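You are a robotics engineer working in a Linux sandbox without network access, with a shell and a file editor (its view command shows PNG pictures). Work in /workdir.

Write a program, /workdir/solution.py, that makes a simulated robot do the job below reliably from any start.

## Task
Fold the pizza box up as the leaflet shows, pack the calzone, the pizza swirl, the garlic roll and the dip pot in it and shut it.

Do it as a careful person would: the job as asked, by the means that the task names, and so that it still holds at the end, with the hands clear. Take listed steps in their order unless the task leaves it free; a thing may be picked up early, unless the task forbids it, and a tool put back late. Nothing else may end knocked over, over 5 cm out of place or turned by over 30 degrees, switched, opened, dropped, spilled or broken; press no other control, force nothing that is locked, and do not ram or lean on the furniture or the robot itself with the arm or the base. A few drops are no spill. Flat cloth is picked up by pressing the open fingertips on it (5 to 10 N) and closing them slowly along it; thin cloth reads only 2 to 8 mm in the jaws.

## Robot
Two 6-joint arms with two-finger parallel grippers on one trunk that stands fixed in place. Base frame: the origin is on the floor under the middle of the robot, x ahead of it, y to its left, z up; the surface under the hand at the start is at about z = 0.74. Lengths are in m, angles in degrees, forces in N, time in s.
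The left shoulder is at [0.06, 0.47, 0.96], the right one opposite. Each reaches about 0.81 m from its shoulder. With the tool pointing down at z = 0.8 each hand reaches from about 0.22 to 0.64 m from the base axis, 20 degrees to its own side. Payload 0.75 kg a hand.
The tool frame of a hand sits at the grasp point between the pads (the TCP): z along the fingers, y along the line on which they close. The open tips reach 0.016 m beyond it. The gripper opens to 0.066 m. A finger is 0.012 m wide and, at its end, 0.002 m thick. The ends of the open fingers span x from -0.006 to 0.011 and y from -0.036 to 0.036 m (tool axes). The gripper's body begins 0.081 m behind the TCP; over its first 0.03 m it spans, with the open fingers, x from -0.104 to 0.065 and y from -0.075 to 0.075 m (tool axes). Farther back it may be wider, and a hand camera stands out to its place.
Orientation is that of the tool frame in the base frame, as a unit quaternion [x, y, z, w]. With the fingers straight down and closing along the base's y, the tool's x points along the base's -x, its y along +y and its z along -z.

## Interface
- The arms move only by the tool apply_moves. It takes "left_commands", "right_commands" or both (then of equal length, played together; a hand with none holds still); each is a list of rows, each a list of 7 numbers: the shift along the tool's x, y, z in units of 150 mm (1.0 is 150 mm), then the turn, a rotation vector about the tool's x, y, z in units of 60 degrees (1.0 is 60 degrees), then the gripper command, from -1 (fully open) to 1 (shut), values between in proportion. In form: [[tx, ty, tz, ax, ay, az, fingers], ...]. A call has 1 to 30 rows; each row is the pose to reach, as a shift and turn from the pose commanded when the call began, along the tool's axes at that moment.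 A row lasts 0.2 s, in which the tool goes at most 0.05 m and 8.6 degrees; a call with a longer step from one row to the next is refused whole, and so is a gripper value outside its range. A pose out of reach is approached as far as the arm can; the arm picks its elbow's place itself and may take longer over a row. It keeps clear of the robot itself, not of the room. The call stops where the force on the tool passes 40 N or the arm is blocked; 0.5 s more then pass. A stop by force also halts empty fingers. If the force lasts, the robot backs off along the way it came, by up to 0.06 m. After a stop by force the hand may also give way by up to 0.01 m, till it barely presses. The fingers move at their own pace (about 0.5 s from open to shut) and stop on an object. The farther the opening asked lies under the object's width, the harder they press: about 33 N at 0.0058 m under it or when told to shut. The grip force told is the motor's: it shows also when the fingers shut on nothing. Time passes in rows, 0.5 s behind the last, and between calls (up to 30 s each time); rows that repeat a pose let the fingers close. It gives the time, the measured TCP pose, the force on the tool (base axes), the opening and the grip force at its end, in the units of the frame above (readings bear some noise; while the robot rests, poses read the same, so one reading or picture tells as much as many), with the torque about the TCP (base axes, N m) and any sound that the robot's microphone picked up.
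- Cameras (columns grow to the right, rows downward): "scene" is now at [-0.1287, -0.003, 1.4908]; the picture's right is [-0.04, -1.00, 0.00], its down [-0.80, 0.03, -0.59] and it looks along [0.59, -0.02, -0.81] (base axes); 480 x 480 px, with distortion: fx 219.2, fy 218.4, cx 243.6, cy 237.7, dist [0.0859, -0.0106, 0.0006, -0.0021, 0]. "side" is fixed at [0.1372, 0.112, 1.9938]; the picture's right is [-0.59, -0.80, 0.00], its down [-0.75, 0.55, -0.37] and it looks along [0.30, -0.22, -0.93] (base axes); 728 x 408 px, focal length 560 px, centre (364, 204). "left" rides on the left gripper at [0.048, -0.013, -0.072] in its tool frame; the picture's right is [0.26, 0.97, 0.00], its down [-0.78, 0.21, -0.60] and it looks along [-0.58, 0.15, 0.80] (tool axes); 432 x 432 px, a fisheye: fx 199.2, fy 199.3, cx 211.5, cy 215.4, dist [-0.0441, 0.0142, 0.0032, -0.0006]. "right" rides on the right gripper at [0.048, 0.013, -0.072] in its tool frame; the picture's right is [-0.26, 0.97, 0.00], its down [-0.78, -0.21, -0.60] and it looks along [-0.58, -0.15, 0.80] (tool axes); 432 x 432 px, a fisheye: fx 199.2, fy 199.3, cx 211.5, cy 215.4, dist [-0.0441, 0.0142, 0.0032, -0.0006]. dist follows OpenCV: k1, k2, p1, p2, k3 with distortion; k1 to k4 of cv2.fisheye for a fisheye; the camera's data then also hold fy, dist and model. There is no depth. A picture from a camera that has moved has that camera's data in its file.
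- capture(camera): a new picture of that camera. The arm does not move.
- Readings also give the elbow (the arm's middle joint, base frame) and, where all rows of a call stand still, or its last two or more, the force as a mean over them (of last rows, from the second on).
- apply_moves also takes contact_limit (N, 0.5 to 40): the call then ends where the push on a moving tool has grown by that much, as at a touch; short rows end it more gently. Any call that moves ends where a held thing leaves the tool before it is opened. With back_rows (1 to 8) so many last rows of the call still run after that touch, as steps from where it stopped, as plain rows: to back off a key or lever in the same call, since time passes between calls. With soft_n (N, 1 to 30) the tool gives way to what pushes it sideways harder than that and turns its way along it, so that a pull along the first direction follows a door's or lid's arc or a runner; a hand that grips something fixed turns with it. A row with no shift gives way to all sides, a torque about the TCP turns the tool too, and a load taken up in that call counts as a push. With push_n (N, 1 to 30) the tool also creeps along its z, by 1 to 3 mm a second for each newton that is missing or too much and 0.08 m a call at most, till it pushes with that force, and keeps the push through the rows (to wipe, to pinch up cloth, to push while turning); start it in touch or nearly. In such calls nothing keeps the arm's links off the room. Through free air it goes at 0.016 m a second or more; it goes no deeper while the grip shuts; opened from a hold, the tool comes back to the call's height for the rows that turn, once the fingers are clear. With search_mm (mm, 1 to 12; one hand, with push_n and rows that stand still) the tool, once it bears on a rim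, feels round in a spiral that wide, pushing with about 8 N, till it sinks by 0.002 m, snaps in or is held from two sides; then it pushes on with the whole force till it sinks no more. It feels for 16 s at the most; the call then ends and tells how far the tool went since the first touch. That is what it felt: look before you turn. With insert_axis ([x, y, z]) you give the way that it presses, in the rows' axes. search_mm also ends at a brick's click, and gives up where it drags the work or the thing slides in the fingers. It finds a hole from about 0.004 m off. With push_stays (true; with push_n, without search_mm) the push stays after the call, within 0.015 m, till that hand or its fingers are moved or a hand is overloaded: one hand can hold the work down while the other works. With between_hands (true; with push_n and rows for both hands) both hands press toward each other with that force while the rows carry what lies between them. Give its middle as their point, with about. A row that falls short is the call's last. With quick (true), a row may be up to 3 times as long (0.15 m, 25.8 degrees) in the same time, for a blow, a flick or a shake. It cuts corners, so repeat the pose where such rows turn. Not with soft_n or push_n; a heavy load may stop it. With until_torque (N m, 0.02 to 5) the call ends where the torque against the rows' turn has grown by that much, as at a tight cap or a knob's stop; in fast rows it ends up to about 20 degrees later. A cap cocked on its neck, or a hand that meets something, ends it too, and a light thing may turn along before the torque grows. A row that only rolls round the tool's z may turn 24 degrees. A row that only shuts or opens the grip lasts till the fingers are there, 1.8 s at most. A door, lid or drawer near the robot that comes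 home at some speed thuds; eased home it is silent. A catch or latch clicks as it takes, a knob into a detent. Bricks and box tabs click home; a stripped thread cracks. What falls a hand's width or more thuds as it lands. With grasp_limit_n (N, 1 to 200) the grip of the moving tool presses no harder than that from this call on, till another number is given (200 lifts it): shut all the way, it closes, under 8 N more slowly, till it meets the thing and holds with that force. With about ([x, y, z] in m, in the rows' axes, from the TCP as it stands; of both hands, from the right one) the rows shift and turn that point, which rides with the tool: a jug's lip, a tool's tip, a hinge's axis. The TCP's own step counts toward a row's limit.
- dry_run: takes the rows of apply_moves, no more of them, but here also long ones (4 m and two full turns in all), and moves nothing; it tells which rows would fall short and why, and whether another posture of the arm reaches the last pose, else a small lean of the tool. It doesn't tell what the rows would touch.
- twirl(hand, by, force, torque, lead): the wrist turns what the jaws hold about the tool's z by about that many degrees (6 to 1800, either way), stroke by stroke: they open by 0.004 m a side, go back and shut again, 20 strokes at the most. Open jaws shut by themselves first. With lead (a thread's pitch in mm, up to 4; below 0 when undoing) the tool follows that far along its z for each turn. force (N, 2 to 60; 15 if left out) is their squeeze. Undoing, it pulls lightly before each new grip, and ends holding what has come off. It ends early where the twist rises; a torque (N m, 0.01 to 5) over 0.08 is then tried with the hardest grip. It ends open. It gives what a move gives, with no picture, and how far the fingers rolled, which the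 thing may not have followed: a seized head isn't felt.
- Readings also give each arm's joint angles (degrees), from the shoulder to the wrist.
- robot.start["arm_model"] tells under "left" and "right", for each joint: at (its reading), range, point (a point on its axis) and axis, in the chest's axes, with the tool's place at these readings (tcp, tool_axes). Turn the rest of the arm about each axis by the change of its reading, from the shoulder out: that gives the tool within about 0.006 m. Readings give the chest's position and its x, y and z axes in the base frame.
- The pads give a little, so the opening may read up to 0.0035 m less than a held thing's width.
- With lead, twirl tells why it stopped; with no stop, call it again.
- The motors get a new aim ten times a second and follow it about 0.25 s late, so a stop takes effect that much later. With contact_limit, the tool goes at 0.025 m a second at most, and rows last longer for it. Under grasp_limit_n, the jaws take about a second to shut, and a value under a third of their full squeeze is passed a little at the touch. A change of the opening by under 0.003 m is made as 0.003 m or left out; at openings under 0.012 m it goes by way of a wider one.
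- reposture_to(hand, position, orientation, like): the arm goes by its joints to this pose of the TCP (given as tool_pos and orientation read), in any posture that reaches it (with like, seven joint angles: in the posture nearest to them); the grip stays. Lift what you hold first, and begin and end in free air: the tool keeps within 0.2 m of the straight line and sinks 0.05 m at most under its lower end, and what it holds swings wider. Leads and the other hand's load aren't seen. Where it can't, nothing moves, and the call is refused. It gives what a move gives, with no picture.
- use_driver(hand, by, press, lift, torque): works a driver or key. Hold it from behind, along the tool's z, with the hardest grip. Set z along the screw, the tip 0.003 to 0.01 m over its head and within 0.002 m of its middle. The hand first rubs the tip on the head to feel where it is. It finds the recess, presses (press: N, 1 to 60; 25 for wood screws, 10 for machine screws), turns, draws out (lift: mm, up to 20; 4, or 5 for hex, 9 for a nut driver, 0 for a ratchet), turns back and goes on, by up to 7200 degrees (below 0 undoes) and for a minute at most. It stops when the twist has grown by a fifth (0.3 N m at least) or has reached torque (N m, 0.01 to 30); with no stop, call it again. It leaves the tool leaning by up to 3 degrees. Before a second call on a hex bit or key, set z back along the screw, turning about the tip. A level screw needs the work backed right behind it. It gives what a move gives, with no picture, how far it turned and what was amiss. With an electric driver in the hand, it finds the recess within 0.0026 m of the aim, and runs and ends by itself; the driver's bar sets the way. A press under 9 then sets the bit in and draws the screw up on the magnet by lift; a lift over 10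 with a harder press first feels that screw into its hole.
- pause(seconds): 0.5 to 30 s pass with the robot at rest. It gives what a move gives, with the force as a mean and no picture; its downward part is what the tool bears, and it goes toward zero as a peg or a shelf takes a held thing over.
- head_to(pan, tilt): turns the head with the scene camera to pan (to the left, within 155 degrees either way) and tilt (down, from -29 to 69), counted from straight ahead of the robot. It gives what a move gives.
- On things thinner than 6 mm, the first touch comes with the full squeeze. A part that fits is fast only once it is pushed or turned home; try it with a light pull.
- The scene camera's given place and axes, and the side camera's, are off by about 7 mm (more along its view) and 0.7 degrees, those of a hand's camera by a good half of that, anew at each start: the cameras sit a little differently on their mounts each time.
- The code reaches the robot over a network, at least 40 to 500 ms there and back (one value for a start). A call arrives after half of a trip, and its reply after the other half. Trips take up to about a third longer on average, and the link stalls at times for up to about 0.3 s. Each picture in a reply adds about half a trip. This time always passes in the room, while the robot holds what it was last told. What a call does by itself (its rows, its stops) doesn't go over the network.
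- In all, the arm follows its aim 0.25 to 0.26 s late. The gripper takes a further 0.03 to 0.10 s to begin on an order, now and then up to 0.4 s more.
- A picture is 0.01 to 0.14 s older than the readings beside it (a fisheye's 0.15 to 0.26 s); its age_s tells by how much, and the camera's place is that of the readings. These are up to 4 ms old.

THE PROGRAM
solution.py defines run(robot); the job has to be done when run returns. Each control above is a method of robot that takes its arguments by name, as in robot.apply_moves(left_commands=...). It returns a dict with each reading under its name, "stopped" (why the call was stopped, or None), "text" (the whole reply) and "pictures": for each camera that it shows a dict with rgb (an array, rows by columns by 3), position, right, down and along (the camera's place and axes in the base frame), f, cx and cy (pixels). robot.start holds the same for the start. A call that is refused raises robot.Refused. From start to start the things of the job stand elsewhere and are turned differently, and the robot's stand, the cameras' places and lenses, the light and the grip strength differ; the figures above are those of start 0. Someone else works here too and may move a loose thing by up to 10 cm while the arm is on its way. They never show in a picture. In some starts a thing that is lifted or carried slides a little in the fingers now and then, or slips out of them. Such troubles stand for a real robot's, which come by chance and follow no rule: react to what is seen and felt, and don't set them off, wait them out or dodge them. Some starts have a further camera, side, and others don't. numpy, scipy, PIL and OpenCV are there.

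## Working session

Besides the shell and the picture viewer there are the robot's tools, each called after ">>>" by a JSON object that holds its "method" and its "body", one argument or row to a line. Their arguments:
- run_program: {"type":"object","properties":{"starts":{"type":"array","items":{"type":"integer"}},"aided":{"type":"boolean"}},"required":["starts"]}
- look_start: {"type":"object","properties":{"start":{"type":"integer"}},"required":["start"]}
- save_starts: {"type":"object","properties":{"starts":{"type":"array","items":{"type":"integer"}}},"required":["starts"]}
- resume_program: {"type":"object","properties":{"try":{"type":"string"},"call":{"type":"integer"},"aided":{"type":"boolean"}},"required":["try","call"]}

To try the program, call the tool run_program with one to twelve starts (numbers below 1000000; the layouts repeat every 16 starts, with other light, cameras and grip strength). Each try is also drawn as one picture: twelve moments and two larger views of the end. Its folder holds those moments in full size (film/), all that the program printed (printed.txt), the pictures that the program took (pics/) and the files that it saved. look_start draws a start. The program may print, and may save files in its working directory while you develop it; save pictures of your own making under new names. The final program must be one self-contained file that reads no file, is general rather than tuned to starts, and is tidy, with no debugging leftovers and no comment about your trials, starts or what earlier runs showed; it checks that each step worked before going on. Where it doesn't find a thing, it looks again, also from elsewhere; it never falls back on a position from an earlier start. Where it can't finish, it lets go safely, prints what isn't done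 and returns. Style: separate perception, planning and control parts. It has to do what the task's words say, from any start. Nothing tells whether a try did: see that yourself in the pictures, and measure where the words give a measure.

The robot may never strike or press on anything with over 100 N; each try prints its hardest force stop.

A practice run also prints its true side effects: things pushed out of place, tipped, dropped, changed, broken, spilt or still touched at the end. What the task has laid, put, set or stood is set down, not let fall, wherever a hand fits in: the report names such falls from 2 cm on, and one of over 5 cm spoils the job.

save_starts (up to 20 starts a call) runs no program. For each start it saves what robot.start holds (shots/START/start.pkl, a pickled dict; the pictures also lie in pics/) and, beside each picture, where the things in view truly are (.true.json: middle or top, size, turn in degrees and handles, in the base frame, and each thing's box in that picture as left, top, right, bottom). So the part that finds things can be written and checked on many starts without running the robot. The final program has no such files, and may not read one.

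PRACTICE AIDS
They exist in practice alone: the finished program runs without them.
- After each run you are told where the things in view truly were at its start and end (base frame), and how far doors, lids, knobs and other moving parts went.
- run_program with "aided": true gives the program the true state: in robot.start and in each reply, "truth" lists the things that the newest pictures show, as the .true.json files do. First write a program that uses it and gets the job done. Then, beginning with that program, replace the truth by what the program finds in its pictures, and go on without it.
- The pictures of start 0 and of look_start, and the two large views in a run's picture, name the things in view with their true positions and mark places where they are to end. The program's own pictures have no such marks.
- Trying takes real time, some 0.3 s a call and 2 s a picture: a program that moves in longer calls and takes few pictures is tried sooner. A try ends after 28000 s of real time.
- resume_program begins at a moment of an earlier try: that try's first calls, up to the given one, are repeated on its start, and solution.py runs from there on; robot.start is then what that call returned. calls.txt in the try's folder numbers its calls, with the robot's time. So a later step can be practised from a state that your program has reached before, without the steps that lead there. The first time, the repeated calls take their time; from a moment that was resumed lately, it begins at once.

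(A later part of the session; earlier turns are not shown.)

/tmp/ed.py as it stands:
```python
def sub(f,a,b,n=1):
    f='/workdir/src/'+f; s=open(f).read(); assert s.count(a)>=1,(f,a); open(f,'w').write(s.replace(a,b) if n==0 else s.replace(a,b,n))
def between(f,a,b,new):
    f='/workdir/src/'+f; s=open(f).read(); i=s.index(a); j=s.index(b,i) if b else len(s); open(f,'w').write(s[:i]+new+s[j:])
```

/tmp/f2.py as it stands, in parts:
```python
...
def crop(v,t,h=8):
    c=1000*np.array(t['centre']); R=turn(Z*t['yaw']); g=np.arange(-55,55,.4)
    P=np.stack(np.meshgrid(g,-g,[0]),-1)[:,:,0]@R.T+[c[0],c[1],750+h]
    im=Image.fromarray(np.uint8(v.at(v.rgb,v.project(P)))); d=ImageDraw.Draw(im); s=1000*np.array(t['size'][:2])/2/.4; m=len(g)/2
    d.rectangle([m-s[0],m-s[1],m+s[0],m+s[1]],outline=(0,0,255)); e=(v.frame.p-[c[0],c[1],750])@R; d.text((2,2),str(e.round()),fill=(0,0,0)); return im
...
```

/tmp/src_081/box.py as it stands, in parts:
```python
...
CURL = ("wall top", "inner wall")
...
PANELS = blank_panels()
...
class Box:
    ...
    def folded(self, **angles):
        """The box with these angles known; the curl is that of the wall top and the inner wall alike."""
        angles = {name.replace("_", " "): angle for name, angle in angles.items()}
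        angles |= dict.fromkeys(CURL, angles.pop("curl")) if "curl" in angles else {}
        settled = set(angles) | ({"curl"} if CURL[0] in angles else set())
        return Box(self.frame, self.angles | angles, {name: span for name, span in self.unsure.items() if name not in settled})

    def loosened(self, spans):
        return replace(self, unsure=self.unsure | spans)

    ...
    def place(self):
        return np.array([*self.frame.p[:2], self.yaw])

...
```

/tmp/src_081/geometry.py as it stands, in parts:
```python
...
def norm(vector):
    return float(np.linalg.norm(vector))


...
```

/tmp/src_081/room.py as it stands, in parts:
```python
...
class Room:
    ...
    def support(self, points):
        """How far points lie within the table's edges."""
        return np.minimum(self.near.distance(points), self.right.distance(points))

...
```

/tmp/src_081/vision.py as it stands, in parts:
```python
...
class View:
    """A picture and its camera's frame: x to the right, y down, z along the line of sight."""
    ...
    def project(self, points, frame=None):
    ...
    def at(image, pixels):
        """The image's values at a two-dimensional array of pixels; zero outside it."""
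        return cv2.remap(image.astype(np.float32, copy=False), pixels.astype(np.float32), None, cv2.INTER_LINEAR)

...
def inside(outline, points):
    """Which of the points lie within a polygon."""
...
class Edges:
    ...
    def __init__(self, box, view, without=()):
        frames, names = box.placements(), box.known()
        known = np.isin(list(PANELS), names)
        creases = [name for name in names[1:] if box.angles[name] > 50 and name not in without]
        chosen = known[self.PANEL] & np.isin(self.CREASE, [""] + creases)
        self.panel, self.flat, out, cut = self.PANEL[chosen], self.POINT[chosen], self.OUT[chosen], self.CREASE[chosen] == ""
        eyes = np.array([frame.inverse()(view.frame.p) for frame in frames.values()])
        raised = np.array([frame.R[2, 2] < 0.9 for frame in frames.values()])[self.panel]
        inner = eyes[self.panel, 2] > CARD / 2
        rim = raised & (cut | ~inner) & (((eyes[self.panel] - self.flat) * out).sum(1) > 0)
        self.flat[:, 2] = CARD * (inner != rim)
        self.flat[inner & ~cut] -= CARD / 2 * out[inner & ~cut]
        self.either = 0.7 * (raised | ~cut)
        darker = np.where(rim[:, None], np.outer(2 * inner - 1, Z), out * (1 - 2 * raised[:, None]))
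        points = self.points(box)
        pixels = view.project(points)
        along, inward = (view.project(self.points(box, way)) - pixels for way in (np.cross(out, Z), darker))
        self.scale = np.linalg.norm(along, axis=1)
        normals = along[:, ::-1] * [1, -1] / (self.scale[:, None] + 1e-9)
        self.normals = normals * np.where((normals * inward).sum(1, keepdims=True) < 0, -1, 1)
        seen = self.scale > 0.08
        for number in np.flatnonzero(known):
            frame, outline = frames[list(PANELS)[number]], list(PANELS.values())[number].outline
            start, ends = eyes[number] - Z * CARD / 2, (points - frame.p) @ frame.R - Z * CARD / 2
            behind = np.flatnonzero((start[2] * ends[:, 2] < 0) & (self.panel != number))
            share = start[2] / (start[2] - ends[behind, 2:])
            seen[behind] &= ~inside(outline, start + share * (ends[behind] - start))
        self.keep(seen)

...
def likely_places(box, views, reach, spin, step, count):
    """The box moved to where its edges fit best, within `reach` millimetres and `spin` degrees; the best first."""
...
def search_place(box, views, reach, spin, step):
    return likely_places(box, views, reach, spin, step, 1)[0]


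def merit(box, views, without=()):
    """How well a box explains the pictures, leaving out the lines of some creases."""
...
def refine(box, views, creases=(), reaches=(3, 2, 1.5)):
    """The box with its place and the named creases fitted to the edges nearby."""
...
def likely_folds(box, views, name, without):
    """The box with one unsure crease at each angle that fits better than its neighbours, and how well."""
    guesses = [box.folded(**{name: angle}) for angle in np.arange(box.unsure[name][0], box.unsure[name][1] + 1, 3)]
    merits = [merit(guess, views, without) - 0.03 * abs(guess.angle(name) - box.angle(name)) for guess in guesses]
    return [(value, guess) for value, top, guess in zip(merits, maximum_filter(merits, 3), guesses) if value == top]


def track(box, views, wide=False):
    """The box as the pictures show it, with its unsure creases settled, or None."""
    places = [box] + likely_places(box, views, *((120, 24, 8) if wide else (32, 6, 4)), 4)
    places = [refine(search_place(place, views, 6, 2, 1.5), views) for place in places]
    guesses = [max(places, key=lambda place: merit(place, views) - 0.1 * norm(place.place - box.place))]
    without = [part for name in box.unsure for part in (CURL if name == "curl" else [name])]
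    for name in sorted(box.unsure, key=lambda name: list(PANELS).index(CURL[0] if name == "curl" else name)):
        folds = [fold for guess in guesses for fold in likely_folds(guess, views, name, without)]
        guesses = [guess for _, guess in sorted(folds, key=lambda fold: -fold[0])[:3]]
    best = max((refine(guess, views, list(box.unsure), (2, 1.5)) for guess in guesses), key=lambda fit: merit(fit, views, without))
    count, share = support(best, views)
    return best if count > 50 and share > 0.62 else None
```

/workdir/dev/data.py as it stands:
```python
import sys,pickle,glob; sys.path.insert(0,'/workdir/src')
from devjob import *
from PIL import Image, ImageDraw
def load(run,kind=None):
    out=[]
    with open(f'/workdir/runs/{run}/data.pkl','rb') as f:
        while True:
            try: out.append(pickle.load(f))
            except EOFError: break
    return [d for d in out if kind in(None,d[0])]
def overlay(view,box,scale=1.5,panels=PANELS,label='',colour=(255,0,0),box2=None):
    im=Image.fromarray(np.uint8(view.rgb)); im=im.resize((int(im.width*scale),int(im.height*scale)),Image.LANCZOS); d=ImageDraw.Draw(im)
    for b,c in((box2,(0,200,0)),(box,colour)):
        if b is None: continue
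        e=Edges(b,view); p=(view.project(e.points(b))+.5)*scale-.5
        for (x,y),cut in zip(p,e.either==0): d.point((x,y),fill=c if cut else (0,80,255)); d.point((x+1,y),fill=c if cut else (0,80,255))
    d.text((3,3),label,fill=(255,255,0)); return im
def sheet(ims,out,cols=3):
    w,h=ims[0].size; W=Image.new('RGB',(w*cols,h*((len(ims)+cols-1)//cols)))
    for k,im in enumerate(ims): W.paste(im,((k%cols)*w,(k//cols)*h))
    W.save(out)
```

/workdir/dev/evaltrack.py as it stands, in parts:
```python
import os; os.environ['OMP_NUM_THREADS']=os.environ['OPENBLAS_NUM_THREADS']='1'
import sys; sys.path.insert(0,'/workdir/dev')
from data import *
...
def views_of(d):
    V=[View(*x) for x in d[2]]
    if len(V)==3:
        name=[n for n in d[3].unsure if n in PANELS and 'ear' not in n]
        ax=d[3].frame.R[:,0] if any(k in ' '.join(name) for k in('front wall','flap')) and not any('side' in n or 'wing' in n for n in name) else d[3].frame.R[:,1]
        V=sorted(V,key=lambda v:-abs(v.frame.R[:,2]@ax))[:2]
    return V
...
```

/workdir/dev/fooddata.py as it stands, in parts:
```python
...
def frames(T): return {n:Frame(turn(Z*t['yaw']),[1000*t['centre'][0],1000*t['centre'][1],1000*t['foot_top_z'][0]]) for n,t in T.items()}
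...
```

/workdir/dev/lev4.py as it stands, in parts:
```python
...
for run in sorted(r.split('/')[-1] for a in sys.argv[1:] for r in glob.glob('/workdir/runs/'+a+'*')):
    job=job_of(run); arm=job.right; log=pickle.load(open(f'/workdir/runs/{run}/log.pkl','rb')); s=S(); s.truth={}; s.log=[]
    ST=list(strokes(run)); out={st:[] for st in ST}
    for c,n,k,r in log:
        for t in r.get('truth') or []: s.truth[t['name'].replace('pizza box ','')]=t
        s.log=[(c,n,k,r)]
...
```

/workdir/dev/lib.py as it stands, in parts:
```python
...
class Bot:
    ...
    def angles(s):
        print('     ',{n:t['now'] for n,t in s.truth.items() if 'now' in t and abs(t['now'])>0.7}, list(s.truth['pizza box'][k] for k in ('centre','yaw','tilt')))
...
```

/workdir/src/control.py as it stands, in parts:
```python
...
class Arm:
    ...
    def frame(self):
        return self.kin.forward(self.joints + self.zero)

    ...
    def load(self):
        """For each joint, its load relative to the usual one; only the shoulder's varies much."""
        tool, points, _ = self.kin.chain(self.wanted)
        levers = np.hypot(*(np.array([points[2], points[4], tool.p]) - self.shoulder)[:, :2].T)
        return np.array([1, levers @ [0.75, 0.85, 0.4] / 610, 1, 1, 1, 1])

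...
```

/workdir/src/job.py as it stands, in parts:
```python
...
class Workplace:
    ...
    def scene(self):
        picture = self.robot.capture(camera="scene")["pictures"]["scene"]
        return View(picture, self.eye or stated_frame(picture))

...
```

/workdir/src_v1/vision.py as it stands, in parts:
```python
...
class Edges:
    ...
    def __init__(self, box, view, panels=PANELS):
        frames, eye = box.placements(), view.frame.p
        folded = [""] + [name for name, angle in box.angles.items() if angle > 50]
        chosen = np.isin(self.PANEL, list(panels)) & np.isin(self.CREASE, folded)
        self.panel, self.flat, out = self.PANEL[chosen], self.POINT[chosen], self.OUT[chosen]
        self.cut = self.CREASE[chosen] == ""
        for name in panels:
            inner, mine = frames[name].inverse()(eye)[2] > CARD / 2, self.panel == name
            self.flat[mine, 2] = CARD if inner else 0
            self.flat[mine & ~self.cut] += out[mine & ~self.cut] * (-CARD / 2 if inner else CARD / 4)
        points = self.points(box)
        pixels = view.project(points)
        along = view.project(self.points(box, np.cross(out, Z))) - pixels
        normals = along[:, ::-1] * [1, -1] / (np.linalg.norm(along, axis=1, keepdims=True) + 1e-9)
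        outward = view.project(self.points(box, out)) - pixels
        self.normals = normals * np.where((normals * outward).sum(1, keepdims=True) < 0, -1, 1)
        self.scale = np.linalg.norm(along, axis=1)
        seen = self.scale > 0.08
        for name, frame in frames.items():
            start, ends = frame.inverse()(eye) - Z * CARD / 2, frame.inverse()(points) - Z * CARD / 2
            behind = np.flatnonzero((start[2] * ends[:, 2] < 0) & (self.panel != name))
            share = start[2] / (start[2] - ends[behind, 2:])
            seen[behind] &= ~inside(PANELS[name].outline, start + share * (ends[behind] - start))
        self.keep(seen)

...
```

View /tmp/m.png

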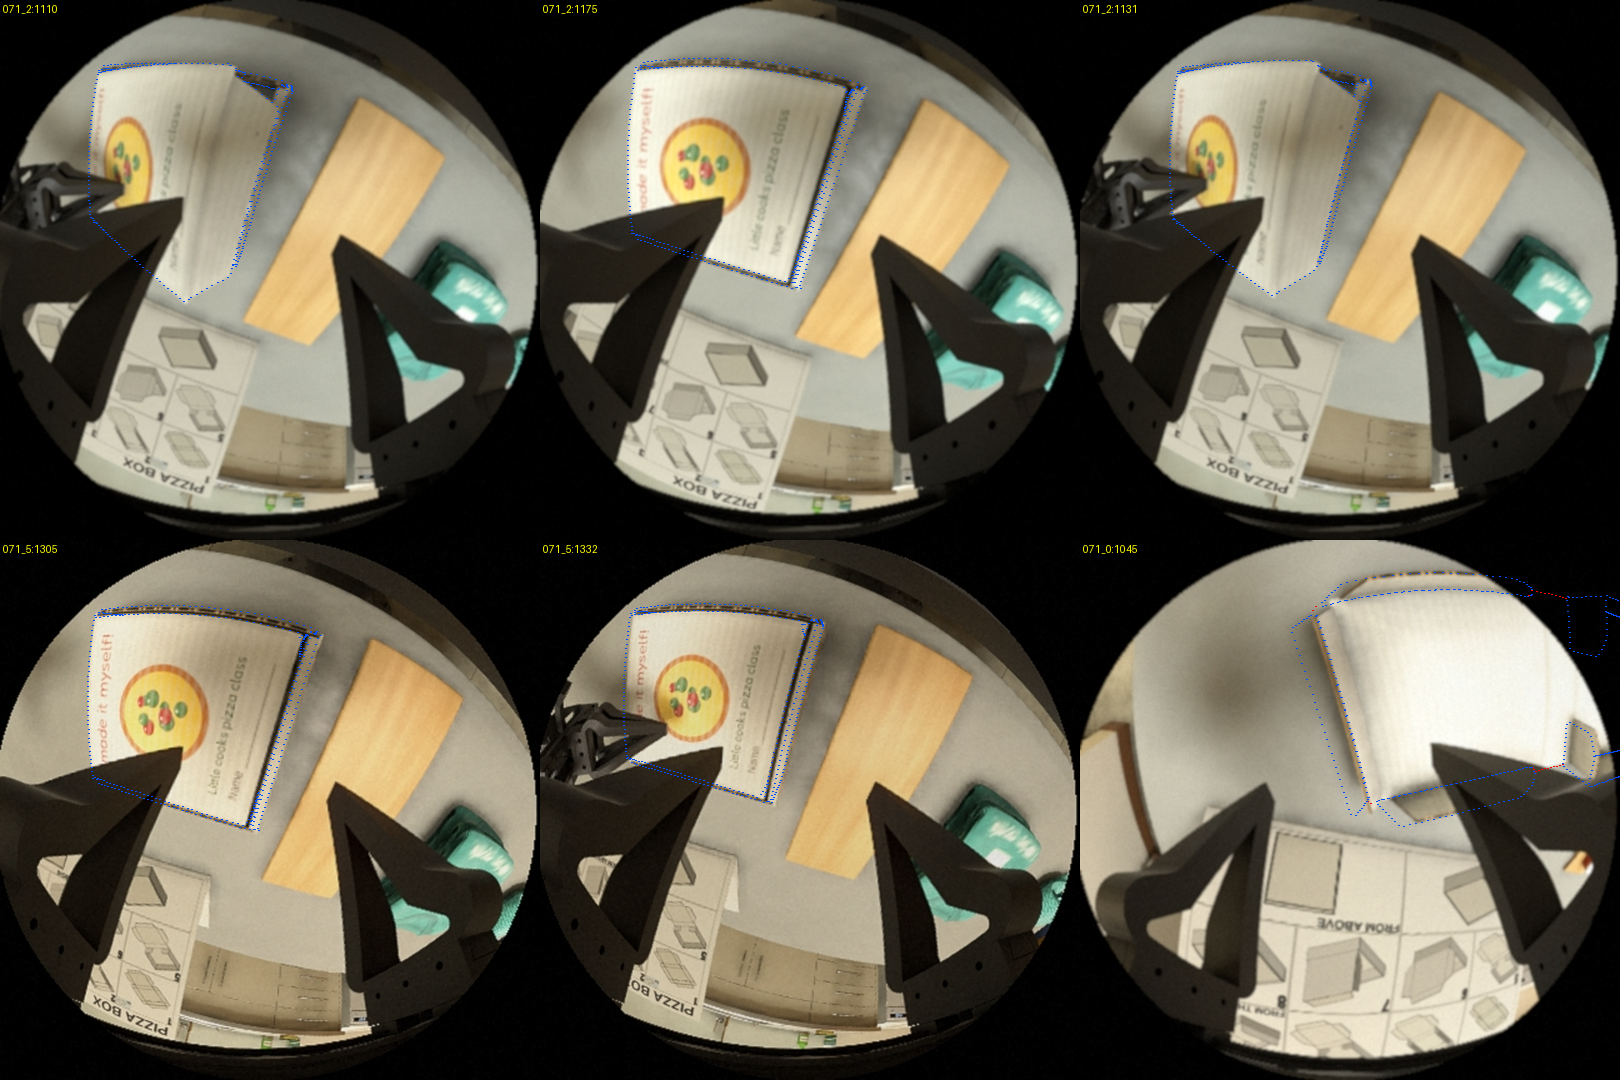

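```bash
cd /workdir; cat > /tmp/s2.py <<'EOF'
import sys; sys.path.insert(0,'/workdir/dev')
from evaltrack import *
ims=[]
L=load('071_start0','look')
for d in [d for d in L if 1025<=d[1]<=1062]:
    V=views_of(d); prior,t=d[3],d[4]
    tt=replace(prior,frame=t.frame,angles=t.angles,unsure={})
    print(d[1],prior.unsure,support(tt,V),support(prior,V),V[0].frame.p)
    for v in V[:1]: ims.append(overlay(v,tt,1.25,label=str(d[1])))
sheet(ims[:6],'/tmp/m.png',3)
EOF
python /tmp/s2.py; sed -n '/^10[2-6][0-9] /p' runs/071_start0/detail.txt | cut -c1-200
```

```text
1030 {} (552, np.float64(0.8097826086956522)) (552, np.float64(0.8387681159420289)) [ 304.8 -117.4  932.4]
1038 {} (249, np.float64(0.6586345381526104)) (253, np.float64(0.6047430830039525)) [ 526.8 -448.4  926.3]
1048 {} (534, np.float64(0.7340823970037453)) (539, np.float64(0.8589981447124304)) [ 296.9 -110.7  937.4]
1056 {} (233, np.float64(0.6394849785407726)) (242, np.float64(0.6198347107438017)) [ 522.6 -444.9  925.7]
1030 t2278 look 1 at [ 400.  -137.    30.2] moved [0.  3.  0.2] err [-1.4 -1.5 -0.3] 
1045 t2308 FAIL raise the lid the box is not where it was ['lift_lid', 'approach', 'look'] nS=89 nBE=86 nFE=90 FW=90 WT=81 fS=91 IW=98 fBE=85 fFE=90 nW=89 FL=73 fW=91 box 398 -131 742 yaw 30 tilt 0
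1048 t2315 look 1 at [ 398.  -131.    29.9] moved [2.7 1.9 0.2] err [-5.7 -3.1  0.5] 
1056 t2328 look 1 at [ 398.  -130.    30.1] moved [ 5.7  4.1 -0.4] err [  7.  -11.6  -0.4] 
```

View /tmp/m.png

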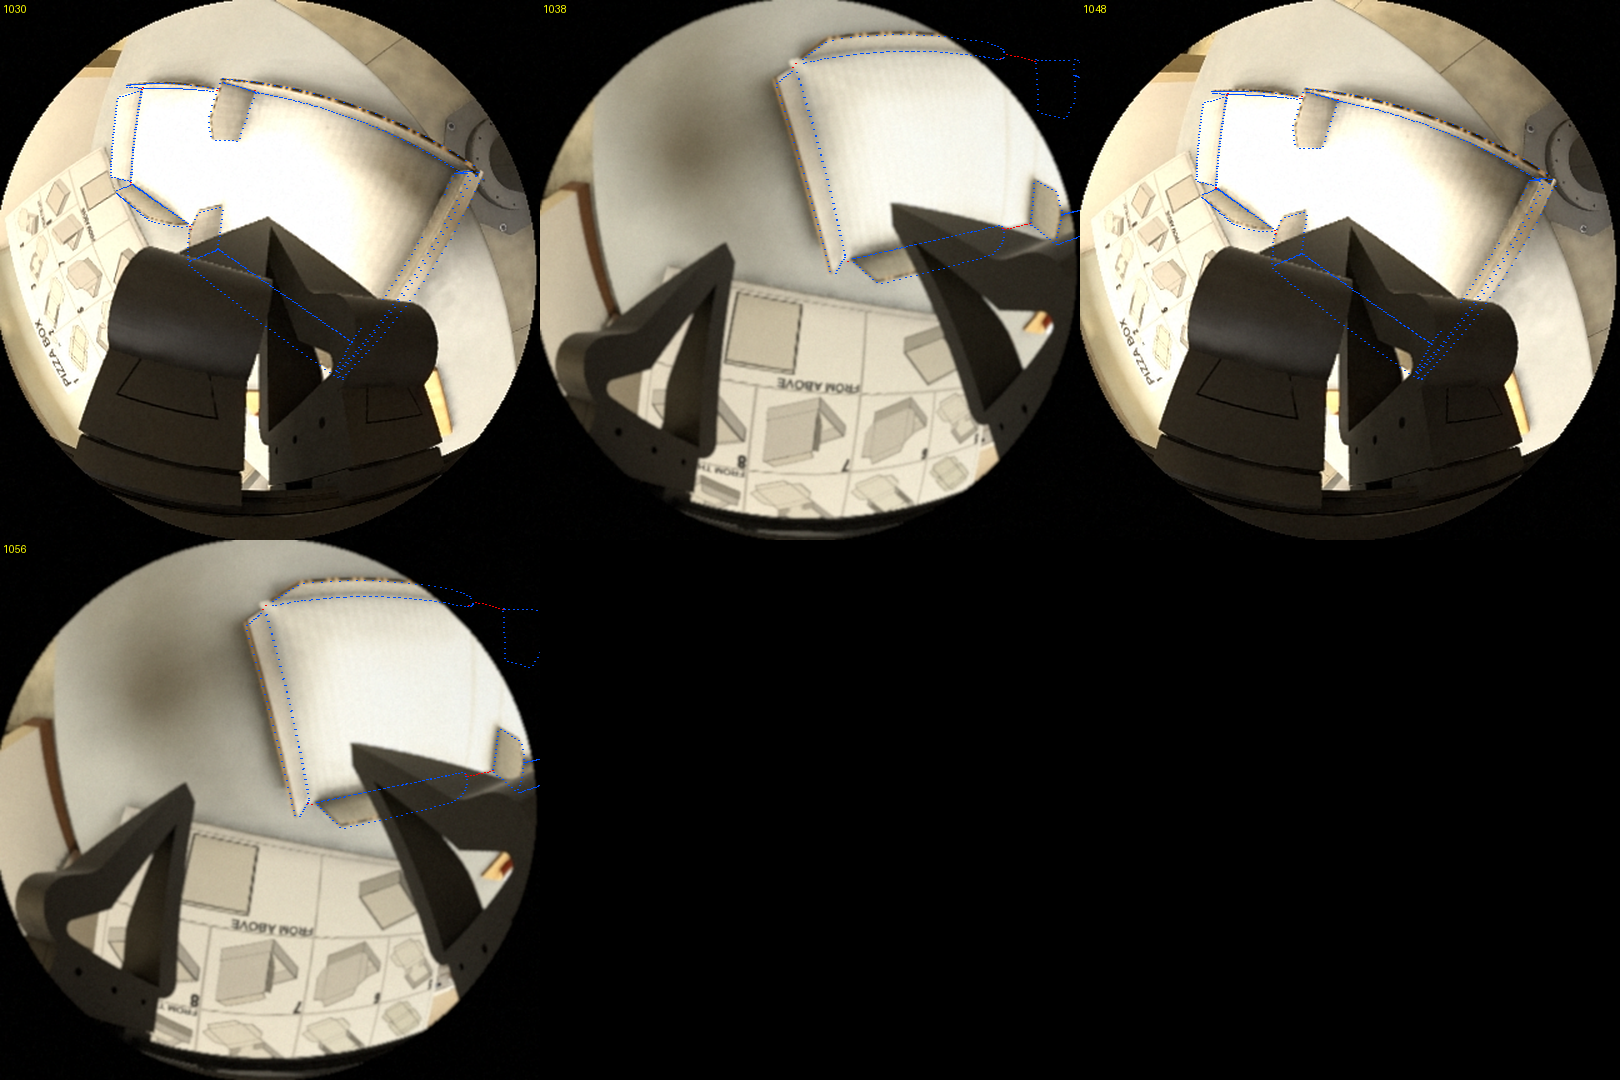

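```bash
cd /workdir; time python dev/evaltrack.py 071 | cut -c1-170; cp /tmp/track.pkl /tmp/track_base.pkl
```

```text
071_start0 83 med [-1.19, -2.06, -0.2, 0.89, 339.5] p90 [1.7, 1.6, 0.4] share min 0.65 count min 109
   474 1 [-3.3 -6.1] yaw 1.0  sup 174 0.84 m 61/55
   632 2 [ 2.8 -0.8] yaw -0.7 front wall 38/45 sup 805 0.72 m 176/189
   707 2 [-1.2 -3.4] yaw -0.2 far wing 1/8 sup 507 0.94 m 153/153
   941 2 [-2.  -5.6] yaw -0.1 flap 24/18 sup 843 0.82 m 240/234
   1010 2 [-2.  -3.3] yaw -0.0 flap 80/73 sup 874 0.78 m 212/178
   1038 None
   1048 1 [-5.9 -4. ] yaw 0.5  sup 552 0.89 m 135/112
   1056 1 [  5.  -12.4] yaw -0.4  sup 256 0.65 m 45/27
   1098 1 [-0.6 -1.6] yaw -0.2 lid 29/22 sup 594 0.86 m 164/163
071_start10 42 med [-2.4, -3.49, -0.85, 0.96, 229.0] p90 [1.0, 1.5, 0.1] share min 0.83 count min 130
071_start13 120 med [-0.92, -0.28, 0.02, 0.99, 185.0] p90 [0.8, 1.1, 0.3] share min 0.89 count min 143
071_start14 75 med [-1.36, -6.94, -0.81, 0.99, 195.0] p90 [1.1, 1.5, 0.3] share min 0.96 count min 145
071_start2 81 med [-3.57, 0.95, 0.28, 0.9, 342.5] p90 [3.1, 1.7, 0.4] share min 0.66 count min 112
   396 1 [-8.  -1.2] yaw 0.3  sup 154 0.74 m 39/50
   866 2 [-3.9 -0. ] yaw 0.0 flap 38/31 sup 886 0.86 m 226/220
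   893 2 [-2.1  0.9] yaw 0.1 flap 75/68 sup 1016 0.87 m 226/218
   913 1 [-8.6 -0.3] yaw 1.0  sup 586 0.85 m 127/121
   921 1 [ 1. -0.] yaw 0.4  sup 237 0.84 m 65/65
   946 1 [-3.4  3.7] yaw 0.4 back wall 24/42 sup 212 0.74 m 58/47
   1087 1 [-8.9 -0.4] yaw 1.3  sup 511 0.90 m 145/125
   1103 None
   1131 1 [-9.   7.9] yaw 0.2 flap 83/73 sup 279 0.66 m 22/39
   1168 None
   1196 None
071_start4 81 med [2.56, 0.36, -0.02, 0.99, 197.0] p90 [0.7, 0.8, 0.2] share min 0.97 count min 147
071_start5 91 med [5.22, 4.29, 0.75, 0.91, 357.5] p90 [4.9, 2.6, 0.4] share min 0.73 count min 111
   432 1 [11.2  3.2] yaw 1.0  sup 158 0.87 m 44/33
   771 1 [10.   5.3] yaw 1.0  sup 387 0.92 m 99/60
   950 1 [11.5  3.5] yaw 1.0  sup 196 0.86 m 71/23
   977 2 [11.5  4.2] yaw 1.1  sup 944 0.85 m 260/145
   980 1 [12.   2.2] yaw 1.2  sup 200 0.86 m 73/19
   1007 2 [8.6 1.7] yaw 0.8 flap 44/34 sup 935 0.81 m 235/148
   1026 1 [10.8  1.8] yaw 1.0  sup 209 0.78 m 68/15
   1050 2 [12.   4.3] yaw 1.1 flap 74/67 sup 1074 0.82 m 243/115
   1053 1 [4.4 9.5] yaw 0.8  sup 221 0.83 m 70/42
   1070 1 [-0.1  3.5] yaw 1.6  sup 590 0.87 m 155/34
   1078 1 [12.8  1.9] yaw 1.0  sup 259 0.73 m 68/25
   1103 1 [5.  7.8] yaw 0.6 back wall 51/39 lid 6/18 sup 235 0.78 m 65/26
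   1261 1 [-1.5  4.2] yaw 0.5  sup 243 0.79 m 31/25
   1298 None
   1325 None
   1353 None
071_start8 85 med [-2.73, 0.83, 0.08, 0.93, 253.0] p90 [1.1, 2.0, 0.3] share min 0.74 count min 106
   572 1 [-6.6 -2.8] yaw 1.9  sup 166 0.74 m 48/49
   835 2 [-4.5  3.1] yaw 0.2 front wall 45/52 sup 659 0.84 m 216/179
   909 2 [-4.   2.6] yaw 0.1 front wall 40/52 sup 734 0.80 m 205/179
658 bad 32 {'side': [-1, 1, 4], 'ear': [-2, 0, 3], 'wing': [-5, 0, 4], 'wall': [-14, -1, 7], 'curl': [0, 3, 8], 'flap': [-1, 4, 10], 'lid': [-7, 1, 6]} t 0.3
real	2m4.341s
user	4m0.631s
sys	0m1.885s
```

```bash
cd /workdir; cat > /tmp/e4.py <<'EOF'
exec(open('/tmp/ed.py').read())
sub('vision.py','''        for number in np.flatnonzero(known):
            frame, outline = frames[list(PANELS)[number]], list(PANELS.values())[number].outline
''','''        for number, (name, frame) in enumerate(frames.items()):
''')
sub('vision.py','seen[behind] &= ~inside(outline, start','seen[behind] &= ~inside(PANELS[name].outline, start')
EOF
python /tmp/e4.py; time python dev/evaltrack.py 071 | cut -c1-170 | grep -v "071_start\(10\|13\|14\|4\)"
```

```text
071_start0 83 med [-1.12, -2.02, -0.2, 0.89, 339.5] p90 [1.6, 1.6, 0.4] share min 0.65 count min 107
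   474 1 [-3.3 -6.1] yaw 1.0  sup 174 0.84 m 61/55
   632 2 [ 2.8 -0.8] yaw -0.7 front wall 38/45 sup 805 0.72 m 176/189
   707 2 [-1.2 -3.4] yaw -0.2 far wing 1/8 sup 507 0.94 m 153/153
   941 2 [-2.  -5.6] yaw -0.1 flap 24/18 sup 843 0.82 m 240/234
   1010 2 [-2.  -3.3] yaw -0.0 flap 80/73 sup 874 0.78 m 212/178
   1038 None
   1048 1 [-5.9 -4. ] yaw 0.5  sup 552 0.89 m 135/112
   1056 1 [  5.  -12.4] yaw -0.4  sup 256 0.65 m 45/27
   1098 1 [-0.6 -1.6] yaw -0.2 lid 29/22 sup 594 0.86 m 164/163
   1294 1 [ 0.6 -9.1] yaw -0.5  sup 215 0.67 m 78/79
071_start2 81 med [-3.59, 0.93, 0.3, 0.9, 341.0] p90 [3.0, 1.6, 0.4] share min 0.62 count min 112
   396 1 [-8.  -1.2] yaw 0.3  sup 154 0.74 m 39/50
   866 2 [-3.9 -0. ] yaw 0.0 flap 38/31 sup 886 0.86 m 226/220
   893 2 [-2.1  0.9] yaw 0.1 flap 75/68 sup 1016 0.87 m 226/218
   913 1 [-8.6 -0.3] yaw 1.0  sup 586 0.85 m 127/121
   921 1 [ 1. -0.] yaw 0.4  sup 237 0.84 m 65/65
   946 1 [-3.4  3.7] yaw 0.4 back wall 24/42 sup 212 0.74 m 58/47
   1087 1 [-8.9 -0.4] yaw 1.3  sup 511 0.90 m 145/125
   1168 1 [-4.  -4.9] yaw 0.5  sup 264 0.62 m 90/73
   1196 None
071_start5 91 med [5.02, 4.29, 0.75, 0.91, 354.5] p90 [4.2, 3.0, 0.4] share min 0.66 count min 111
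   432 1 [ 3.9 -2. ] yaw 1.0 near back ear 9/-38 sup 152 0.76 m 38/33
   590 2 [5.9 4.6] yaw 0.6 front wall 37/48 sup 882 0.81 m 211/116
   711 1 [9.4 5.4] yaw 0.8  sup 333 0.93 m 96/83
   771 1 [10.   5.3] yaw 1.0  sup 387 0.92 m 99/60
   867 1 [9.1 2.3] yaw 0.9  sup 523 0.89 m 161/160
   897 1 [9.2 2.2] yaw 1.1  sup 514 0.87 m 150/98
   950 1 [11.5  3.5] yaw 1.0  sup 196 0.86 m 71/23
   977 2 [11.5  4.2] yaw 1.1  sup 944 0.85 m 260/145
   980 1 [12.   2.2] yaw 1.2  sup 200 0.86 m 73/19
   1007 2 [8.6 1.7] yaw 0.8 flap 44/34 sup 935 0.81 m 235/148
   1026 1 [10.8  1.8] yaw 1.0  sup 209 0.78 m 68/15
   1050 2 [12.   4.3] yaw 1.1 flap 74/67 sup 1074 0.82 m 243/115
   1053 1 [4.4 9.5] yaw 0.8  sup 221 0.83 m 70/42
   1070 1 [-0.1  3.5] yaw 1.6  sup 590 0.87 m 155/34
   1078 1 [12.8  1.9] yaw 1.0  sup 259 0.73 m 68/25
   1103 1 [5.  7.8] yaw 0.6 back wall 51/39 lid 6/18 sup 235 0.78 m 65/26
   1298 1 [ 3.6 -0.9] yaw 0.3  sup 275 0.68 m 89/52
   1325 None
   1353 1 [ 3.8 -0.5] yaw 0.4 lid 79/92 sup 339 0.66 m 89/86
071_start8 85 med [-2.75, 0.83, 0.07, 0.93, 253.0] p90 [1.1, 2.0, 0.3] share min 0.74 count min 106
   572 1 [-6.6 -2.8] yaw 1.9  sup 166 0.74 m 48/49
   835 2 [-4.5  3.1] yaw 0.2 front wall 45/52 sup 659 0.84 m 216/179
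   909 2 [-3.9  2.1] yaw 0.1 front wall 45/52 sup 656 0.86 m 220/179
658 bad 38 {'side': [-1, 1, 4], 'ear': [-2, 0, 4], 'wing': [-5, 0, 4], 'wall': [-13, -1, 7], 'curl': [1, 3, 10], 'flap': [-1, 4, 8], 'lid': [-12, 0, 6]} t 0.3
real	2m4.494s
user	3m58.686s
sys	0m1.768s
```

```bash
cd /workdir; cp /tmp/src_081/vision.py src/vision.py; cat > /tmp/e5.py <<'EOF'
exec(open('/tmp/ed.py').read())
between('vision.py','def track(box','','''def locate(box, views, wide):
    """The box at the place where its known panels fit best."""
    places = [box] + likely_places(box, views, *((120, 24, 8) if wide else (32, 6, 4)), 4)
    places = [refine(search_place(place, views, 6, 2, 1.5), views) for place in places]
    return max(places, key=lambda place: merit(place, views) - 0.1 * norm(place.place - box.place))


def track(box, views, wide=False):
    """The box as the pictures show it, with its unsure creases settled, or None."""
    guesses = [locate(box, views, wide)]
    if "lid" in box.unsure:
        guesses.append(box.at(locate(replace(box, unsure={}), views, wide).place))
    without = [part for name in box.unsure for part in (CURL if name == "curl" else [name])]
    for name in sorted(box.unsure, key=lambda name: list(PANELS).index(CURL[0] if name == "curl" else name)):
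        folds = [[fold for fold in likely_folds(guess, views, name, without)] for guess in guesses]
        guesses = [guess for _, guess in sorted(sum(folds, []), key=lambda fold: -fold[0])[:4]]
    best = max((refine(guess, views, list(box.unsure), (2, 1.5)) for guess in guesses), key=lambda fit: merit(fit, views, without))
    count, share = support(best, views)
    return best if count > 50 and share > 0.62 else None
''')
EOF
python /tmp/e5.py; ls runs/071_start2/pics | grep scene; cat > /tmp/s3.py <<'EOF'
import sys,json; sys.path.insert(0,'/workdir/dev')
from evaltrack import *
WIDE={"back wall": (24, 96), "lid": (2, 98), "flap": (53, 98)}
ims=[]
for run in sys.argv[1:]:
    L=load(run,'look'); room=load(run,'room')[0]; eye=room[4]; pic0=room[5]
    for d in L:
        if 'lid' in d[3].unsure:
            b=track(d[3],views_of(d)); t=d[4]
            print(run,d[1],None if b is None else (b.place-t.place,[(n,round(b.angles[n]),round(t.angles[n])) for n in d[3].unsure],support(b,views_of(d))))
    log=pickle.load(open(f'runs/{run}/log.pkl','rb'))
    sc=[(c,r) for c,n,k,r in log if n=='capture' and k['camera']=='scene']; files=sorted(glob.glob(f'runs/{run}/pics/*scene.png'),key=lambda f:int(f.split('/')[-1].split('_')[0]))
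    for (c,r),f in list(zip(sc[::-1],files[::-1]))[::-1]:
        if c<900: continue
        d=[d for d in L if d[1]<=c][-1]; T={t['name'].replace('pizza box ',''):t for t in r['truth']}
        v=View(dict(pic0,rgb=np.array(Image.open(f).convert('RGB'))),eye); prior=d[3].loosened(WIDE); t0=time.time()
        b=track(prior,[v]); print('scene',c,f[-14:],None if b is None else (b.place-d[4].place,[(n,round(b.angles[n]),T.get(TN.get(n,n),{}).get('now')) for n in WIDE],support(b,[v])),'%.1f'%(time.time()-t0))
        im=overlay(v,b or d[3],4,label=run); p=v.project(d[3].frame.p)*4; ims.append(im.crop((int(p[0])-200,int(p[1])-250,int(p[0])+300,int(p[1])+200)))
sheet(ims,'/tmp/m.png',4)
EOF
python /tmp/s3.py 071_start0 071_start2 071_start5 | sed 's/np.float64//g'
```

```text
000_scene.json
000_scene.png
005_scene.json
005_scene.png
085_scene.json
085_scene.png
086_scene.json
086_scene.png
1176_scene.json
1176_scene.png
1241_scene.json
1241_scene.png
1269_scene.json
1269_scene.png
071_start0 1081 (array([-1.9, -1.4, -0.2]), [('back wall', 35, 32), ('lid', 21, 21), ('flap', 74, 74)], (272, (0.8897058823529411)))
071_start0 1098 (array([-0.9, -1.7, -0.2]), [('back wall', 25, 30), ('lid', 29, 22), ('flap', 78, 74)], (594, (0.8602693602693603)))
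071_start0 1260 (array([-0.1, -0.9, -0.1]), [('lid', 67, 67), ('flap', 71, 74)], (210, (0.8761904761904762)))
071_start0 1294 (array([-1. , -4. , -0.6]), [('lid', 93, 93)], (309, (0.7896440129449838)))
scene 1045 1115_scene.png None 1.3
071_start2 946 (array([-3.6,  3.1,  0.4]), [('back wall', 24, 42), ('lid', 15, 13), ('flap', 74, 73)], (212, (0.7405660377358491)))
071_start2 962 (array([-3.7,  1.4,  0.2]), [('back wall', 41, 41), ('lid', 13, 14), ('flap', 72, 73)], (602, (0.7890365448504983)))
071_start2 1103 (array([-4.5,  2.6, -0.2]), [('lid', 67, 67), ('flap', 71, 73)], (231, (0.8484848484848485)))
071_start2 1131 (array([-4.2,  2. ,  0.5]), [('lid', 69, 69), ('flap', 75, 73)], (234, (0.8675213675213675)))
071_start2 1168 None
071_start2 1196 None
scene 1110 1176_scene.png (array([-6.5,  1.6, -0.3]), [('back wall', 55, 48.5), ('lid', 30, 37.5), ('flap', 81, 73.2)], (657, (0.9421613394216134))) 1.3
scene 1175 1241_scene.png (array([-2.9, -5.2,  0.1]), [('back wall', 95, 87.4), ('lid', 86, None), ('flap', 68, None)], (366, (0.9426229508196722))) 1.2
scene 1203 1269_scene.png (array([-4.3, -4.9,  0.4]), [('back wall', 95, 87.8), ('lid', 86, None), ('flap', 69, None)], (415, (0.9012048192771084))) 1.3
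071_start5 1103 (array([4.7, 6.8, 0.5]), [('back wall', 51, 39), ('lid', 6, 18), ('flap', 74, 75)], (236, (0.7796610169491526)))
071_start5 1120 (array([4.5, 4.3, 0.5]), [('back wall', 39, 38), ('lid', 19, 18), ('flap', 79, 75)], (555, (0.8774774774774775)))
071_start5 1261 (array([3.2, 5.6, 0.4]), [('lid', 69, 69), ('flap', 76, 75)], (245, (0.9387755102040817)))
071_start5 1298 (array([3.8, 2.8, 0.2]), [('lid', 91, 92)], (333, (0.7657657657657657)))
071_start5 1325 None
071_start5 1353 None
scene 1305 1375_scene.png (array([ 3.8, -8.7,  1.2]), [('back wall', 88, 87.4), ('lid', 93, None), ('flap', 52, None)], (369, (0.7506775067750677))) 1.2
scene 1332 1402_scene.png (array([ 3.9, -9. ,  1.2]), [('back wall', 88, 87.5), ('lid', 93, None), ('flap', 52, None)], (371, (0.738544474393531))) 1.4
scene 1360 1430_scene.png (array([ 0.7,  4. , -0.1]), [('back wall', 87, 87.4), ('lid', 21, None), ('flap', 98, None)], (512, (0.671875))) 1.4
```

View /tmp/m.png

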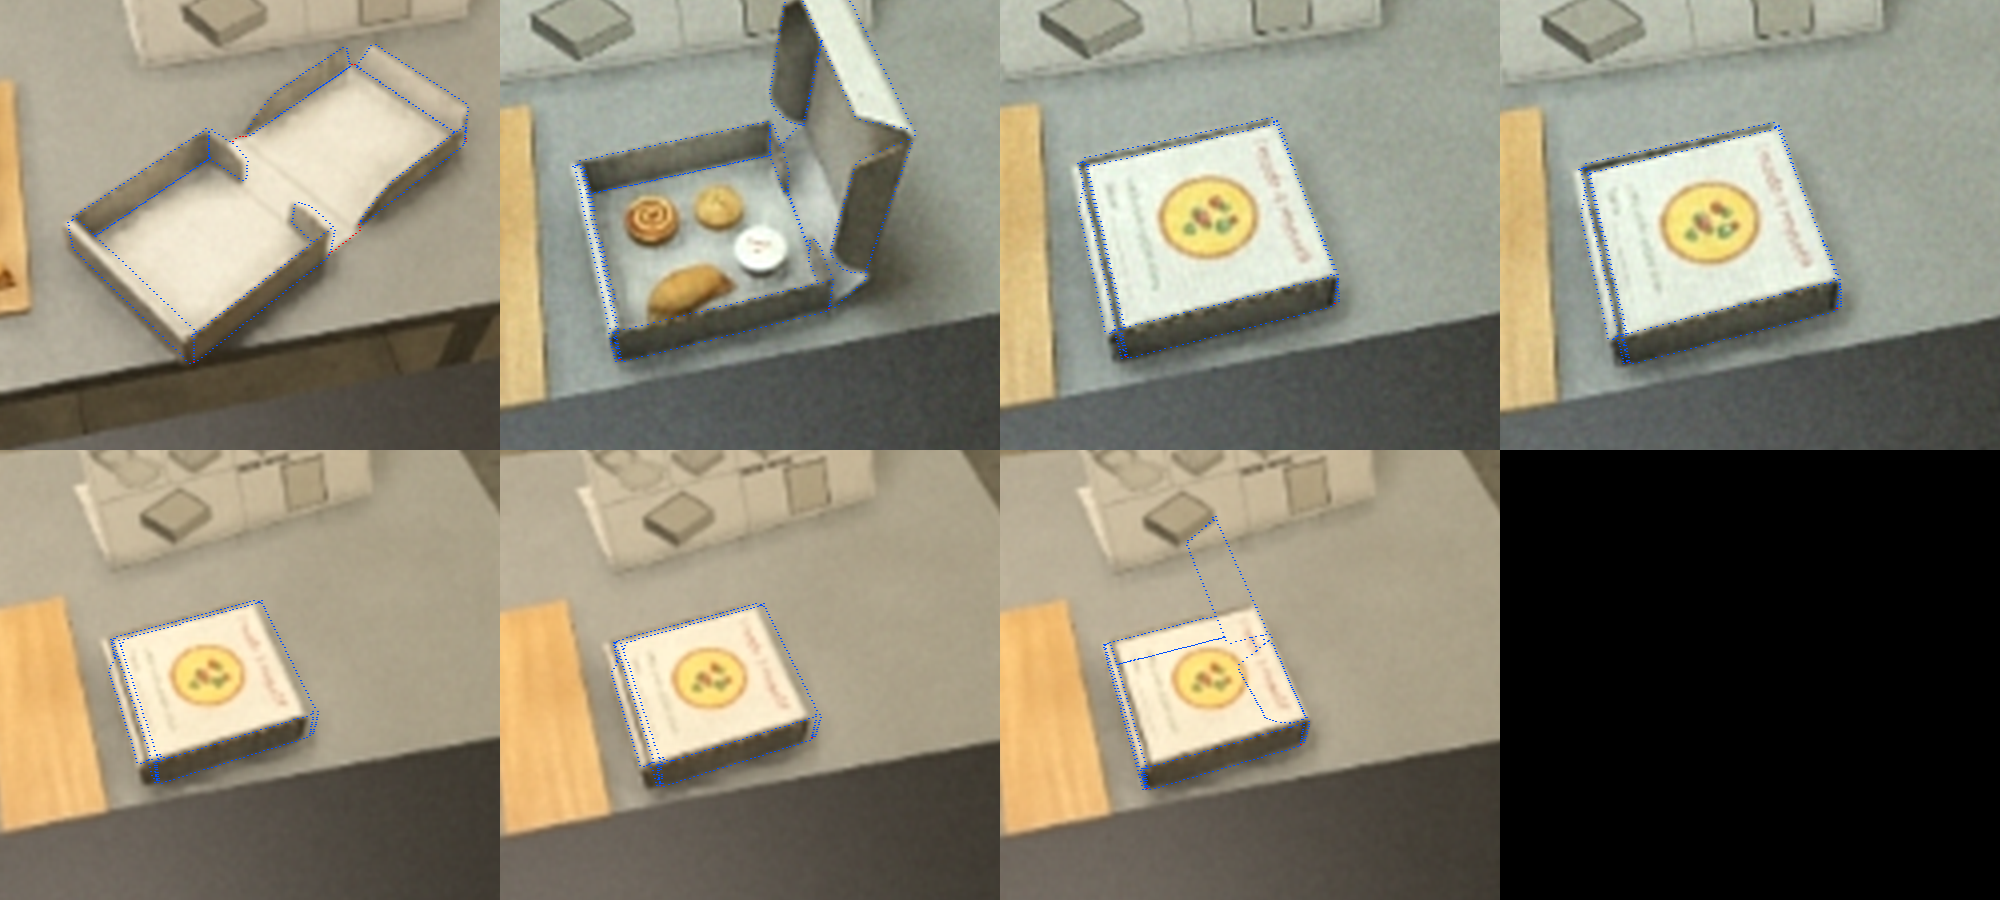

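```bash
cd /workdir; cat > /tmp/s4.py <<'EOF'
import sys,json; sys.path.insert(0,'/workdir/dev')
from evaltrack import *
def curve(tag,box,V):
    b=locate(box.folded(back_wall=88,lid=92,flap=87),V,False)
    A=(45,55,65,72,78,82,86,89,92,95)
    G=[refine(b.folded(lid=a),V) for a in A]
    print(tag,b.place-box.place,'m',[round(merit(g,V)) for g in G],'s',[round(100*support(g,V)[1]) for g in G])
for run in sys.argv[1:]:
    L=load(run,'look'); room=load(run,'room')[0]; eye=room[4]; pic0=room[5]
    for d in L:
        if 'lid' in d[3].unsure and d[3].angles['back wall']>80:
            curve('%s %d lid %.0f'%(run[-6:],d[1],d[4].angles['lid']),replace(d[3],unsure={}),views_of(d))
    log=pickle.load(open(f'runs/{run}/log.pkl','rb'))
    sc=[(c,r) for c,n,k,r in log if n=='capture' and k['camera']=='scene']; files=sorted(glob.glob(f'runs/{run}/pics/*scene.png'),key=lambda f:int(f.split('/')[-1].split('_')[0]))
    for (c,r),f in list(zip(sc[::-1],files[::-1]))[::-1]:
        if c<1100: continue
        d=[d for d in L if d[1]<=c][-1]
        v=View(dict(pic0,rgb=np.array(Image.open(f).convert('RGB'))),eye); curve('scene %d'%c,replace(d[3],unsure={}),[v])
EOF
python /tmp/s4.py 071_start0 071_start2 071_start5 | sed 's/np.float64//g'
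```

```text
start0 1260 lid 67 [-2.2  4.1  2.7] m [0, 8, 13, 28, 37, 26, 29, 27, 25, 23] s [26, 39, 45, 57, 64, 60, 51, 47, 47, 46]
start0 1294 lid 93 [ 1.3 -0.1 -1.1] m [43, 46, 55, 40, 37, 53, 69, 80, 94, 96] s [51, 54, 66, 64, 64, 67, 73, 80, 83, 79]
start2 1103 lid 67 [-3.8  3.8  2.6] m [-15, -6, 7, 9, 16, 22, 26, 24, 22, 20] s [25, 32, 41, 47, 55, 56, 54, 52, 54, 51]
start2 1131 lid 69 [0.9 1.5 0.5] m [0, 6, 14, 31, 31, 35, 26, 27, 24, 22] s [35, 37, 48, 59, 65, 65, 56, 52, 52, 52]
start2 1168 lid 93 [3.8 1.1 0.9] m [45, 49, 67, 42, 35, 55, 74, 85, 96, 106] s [47, 49, 65, 47, 59, 60, 69, 79, 78, 77]
start2 1196 lid 94 [-0.5 -3.9 -0.2] m [70, 50, 58, 67, 58, 68, 75, 87, 98, 95] s [58, 40, 50, 50, 59, 58, 60, 63, 68, 67]
scene 1110 [ 1.   1.8 -1.4] m [59, 50, 57, 47, 57, 67, 76, 76, 77, 86] s [78, 73, 79, 75, 81, 84, 92, 93, 93, 85]
scene 1175 [ 4.1 -4.9  0.2] m [64, 65, 76, 64, 65, 76, 88, 88, 93, 106] s [72, 70, 80, 75, 82, 84, 92, 93, 95, 97]
scene 1203 [-1.7 -6.2  0.2] m [67, 65, 75, 65, 76, 87, 92, 92, 97, 111] s [68, 66, 75, 71, 81, 84, 83, 84, 86, 93]
start5 1261 lid 69 [-0.9  1.5  0.2] m [12, 22, 25, 47, 42, 45, 38, 37, 34, 33] s [48, 52, 61, 71, 70, 73, 66, 64, 63, 64]
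start5 1298 lid 92 [ 4.5  2.2 -0.8] m [57, 64, 73, 49, 47, 68, 80, 93, 100, 104] s [57, 54, 67, 55, 65, 68, 75, 81, 78, 70]
start5 1325 lid 92 [-0.3 -3.5 -0.2] m [79, 65, 74, 82, 67, 83, 89, 97, 103, 94] s [64, 42, 56, 53, 60, 60, 62, 65, 69, 64]
start5 1353 lid 92 [ 0.1 -4.2 -0.4] m [86, 69, 75, 85, 67, 86, 90, 98, 101, 93] s [63, 48, 55, 56, 61, 62, 63, 70, 73, 68]
scene 1305 [ 2.4  1.7 -0.6] m [44, 59, 71, 64, 73, 80, 80, 89, 89, 94] s [62, 65, 74, 76, 78, 82, 85, 88, 86, 89]
scene 1332 [-2.4 -0.5 -0.9] m [44, 60, 73, 65, 72, 79, 81, 90, 90, 95] s [63, 67, 74, 76, 81, 85, 87, 89, 88, 90]
scene 1360 [-1.8 -1.4 -1.2] m [43, 59, 71, 64, 70, 77, 81, 89, 89, 94] s [62, 67, 75, 76, 80, 82, 83, 88, 87, 90]
```

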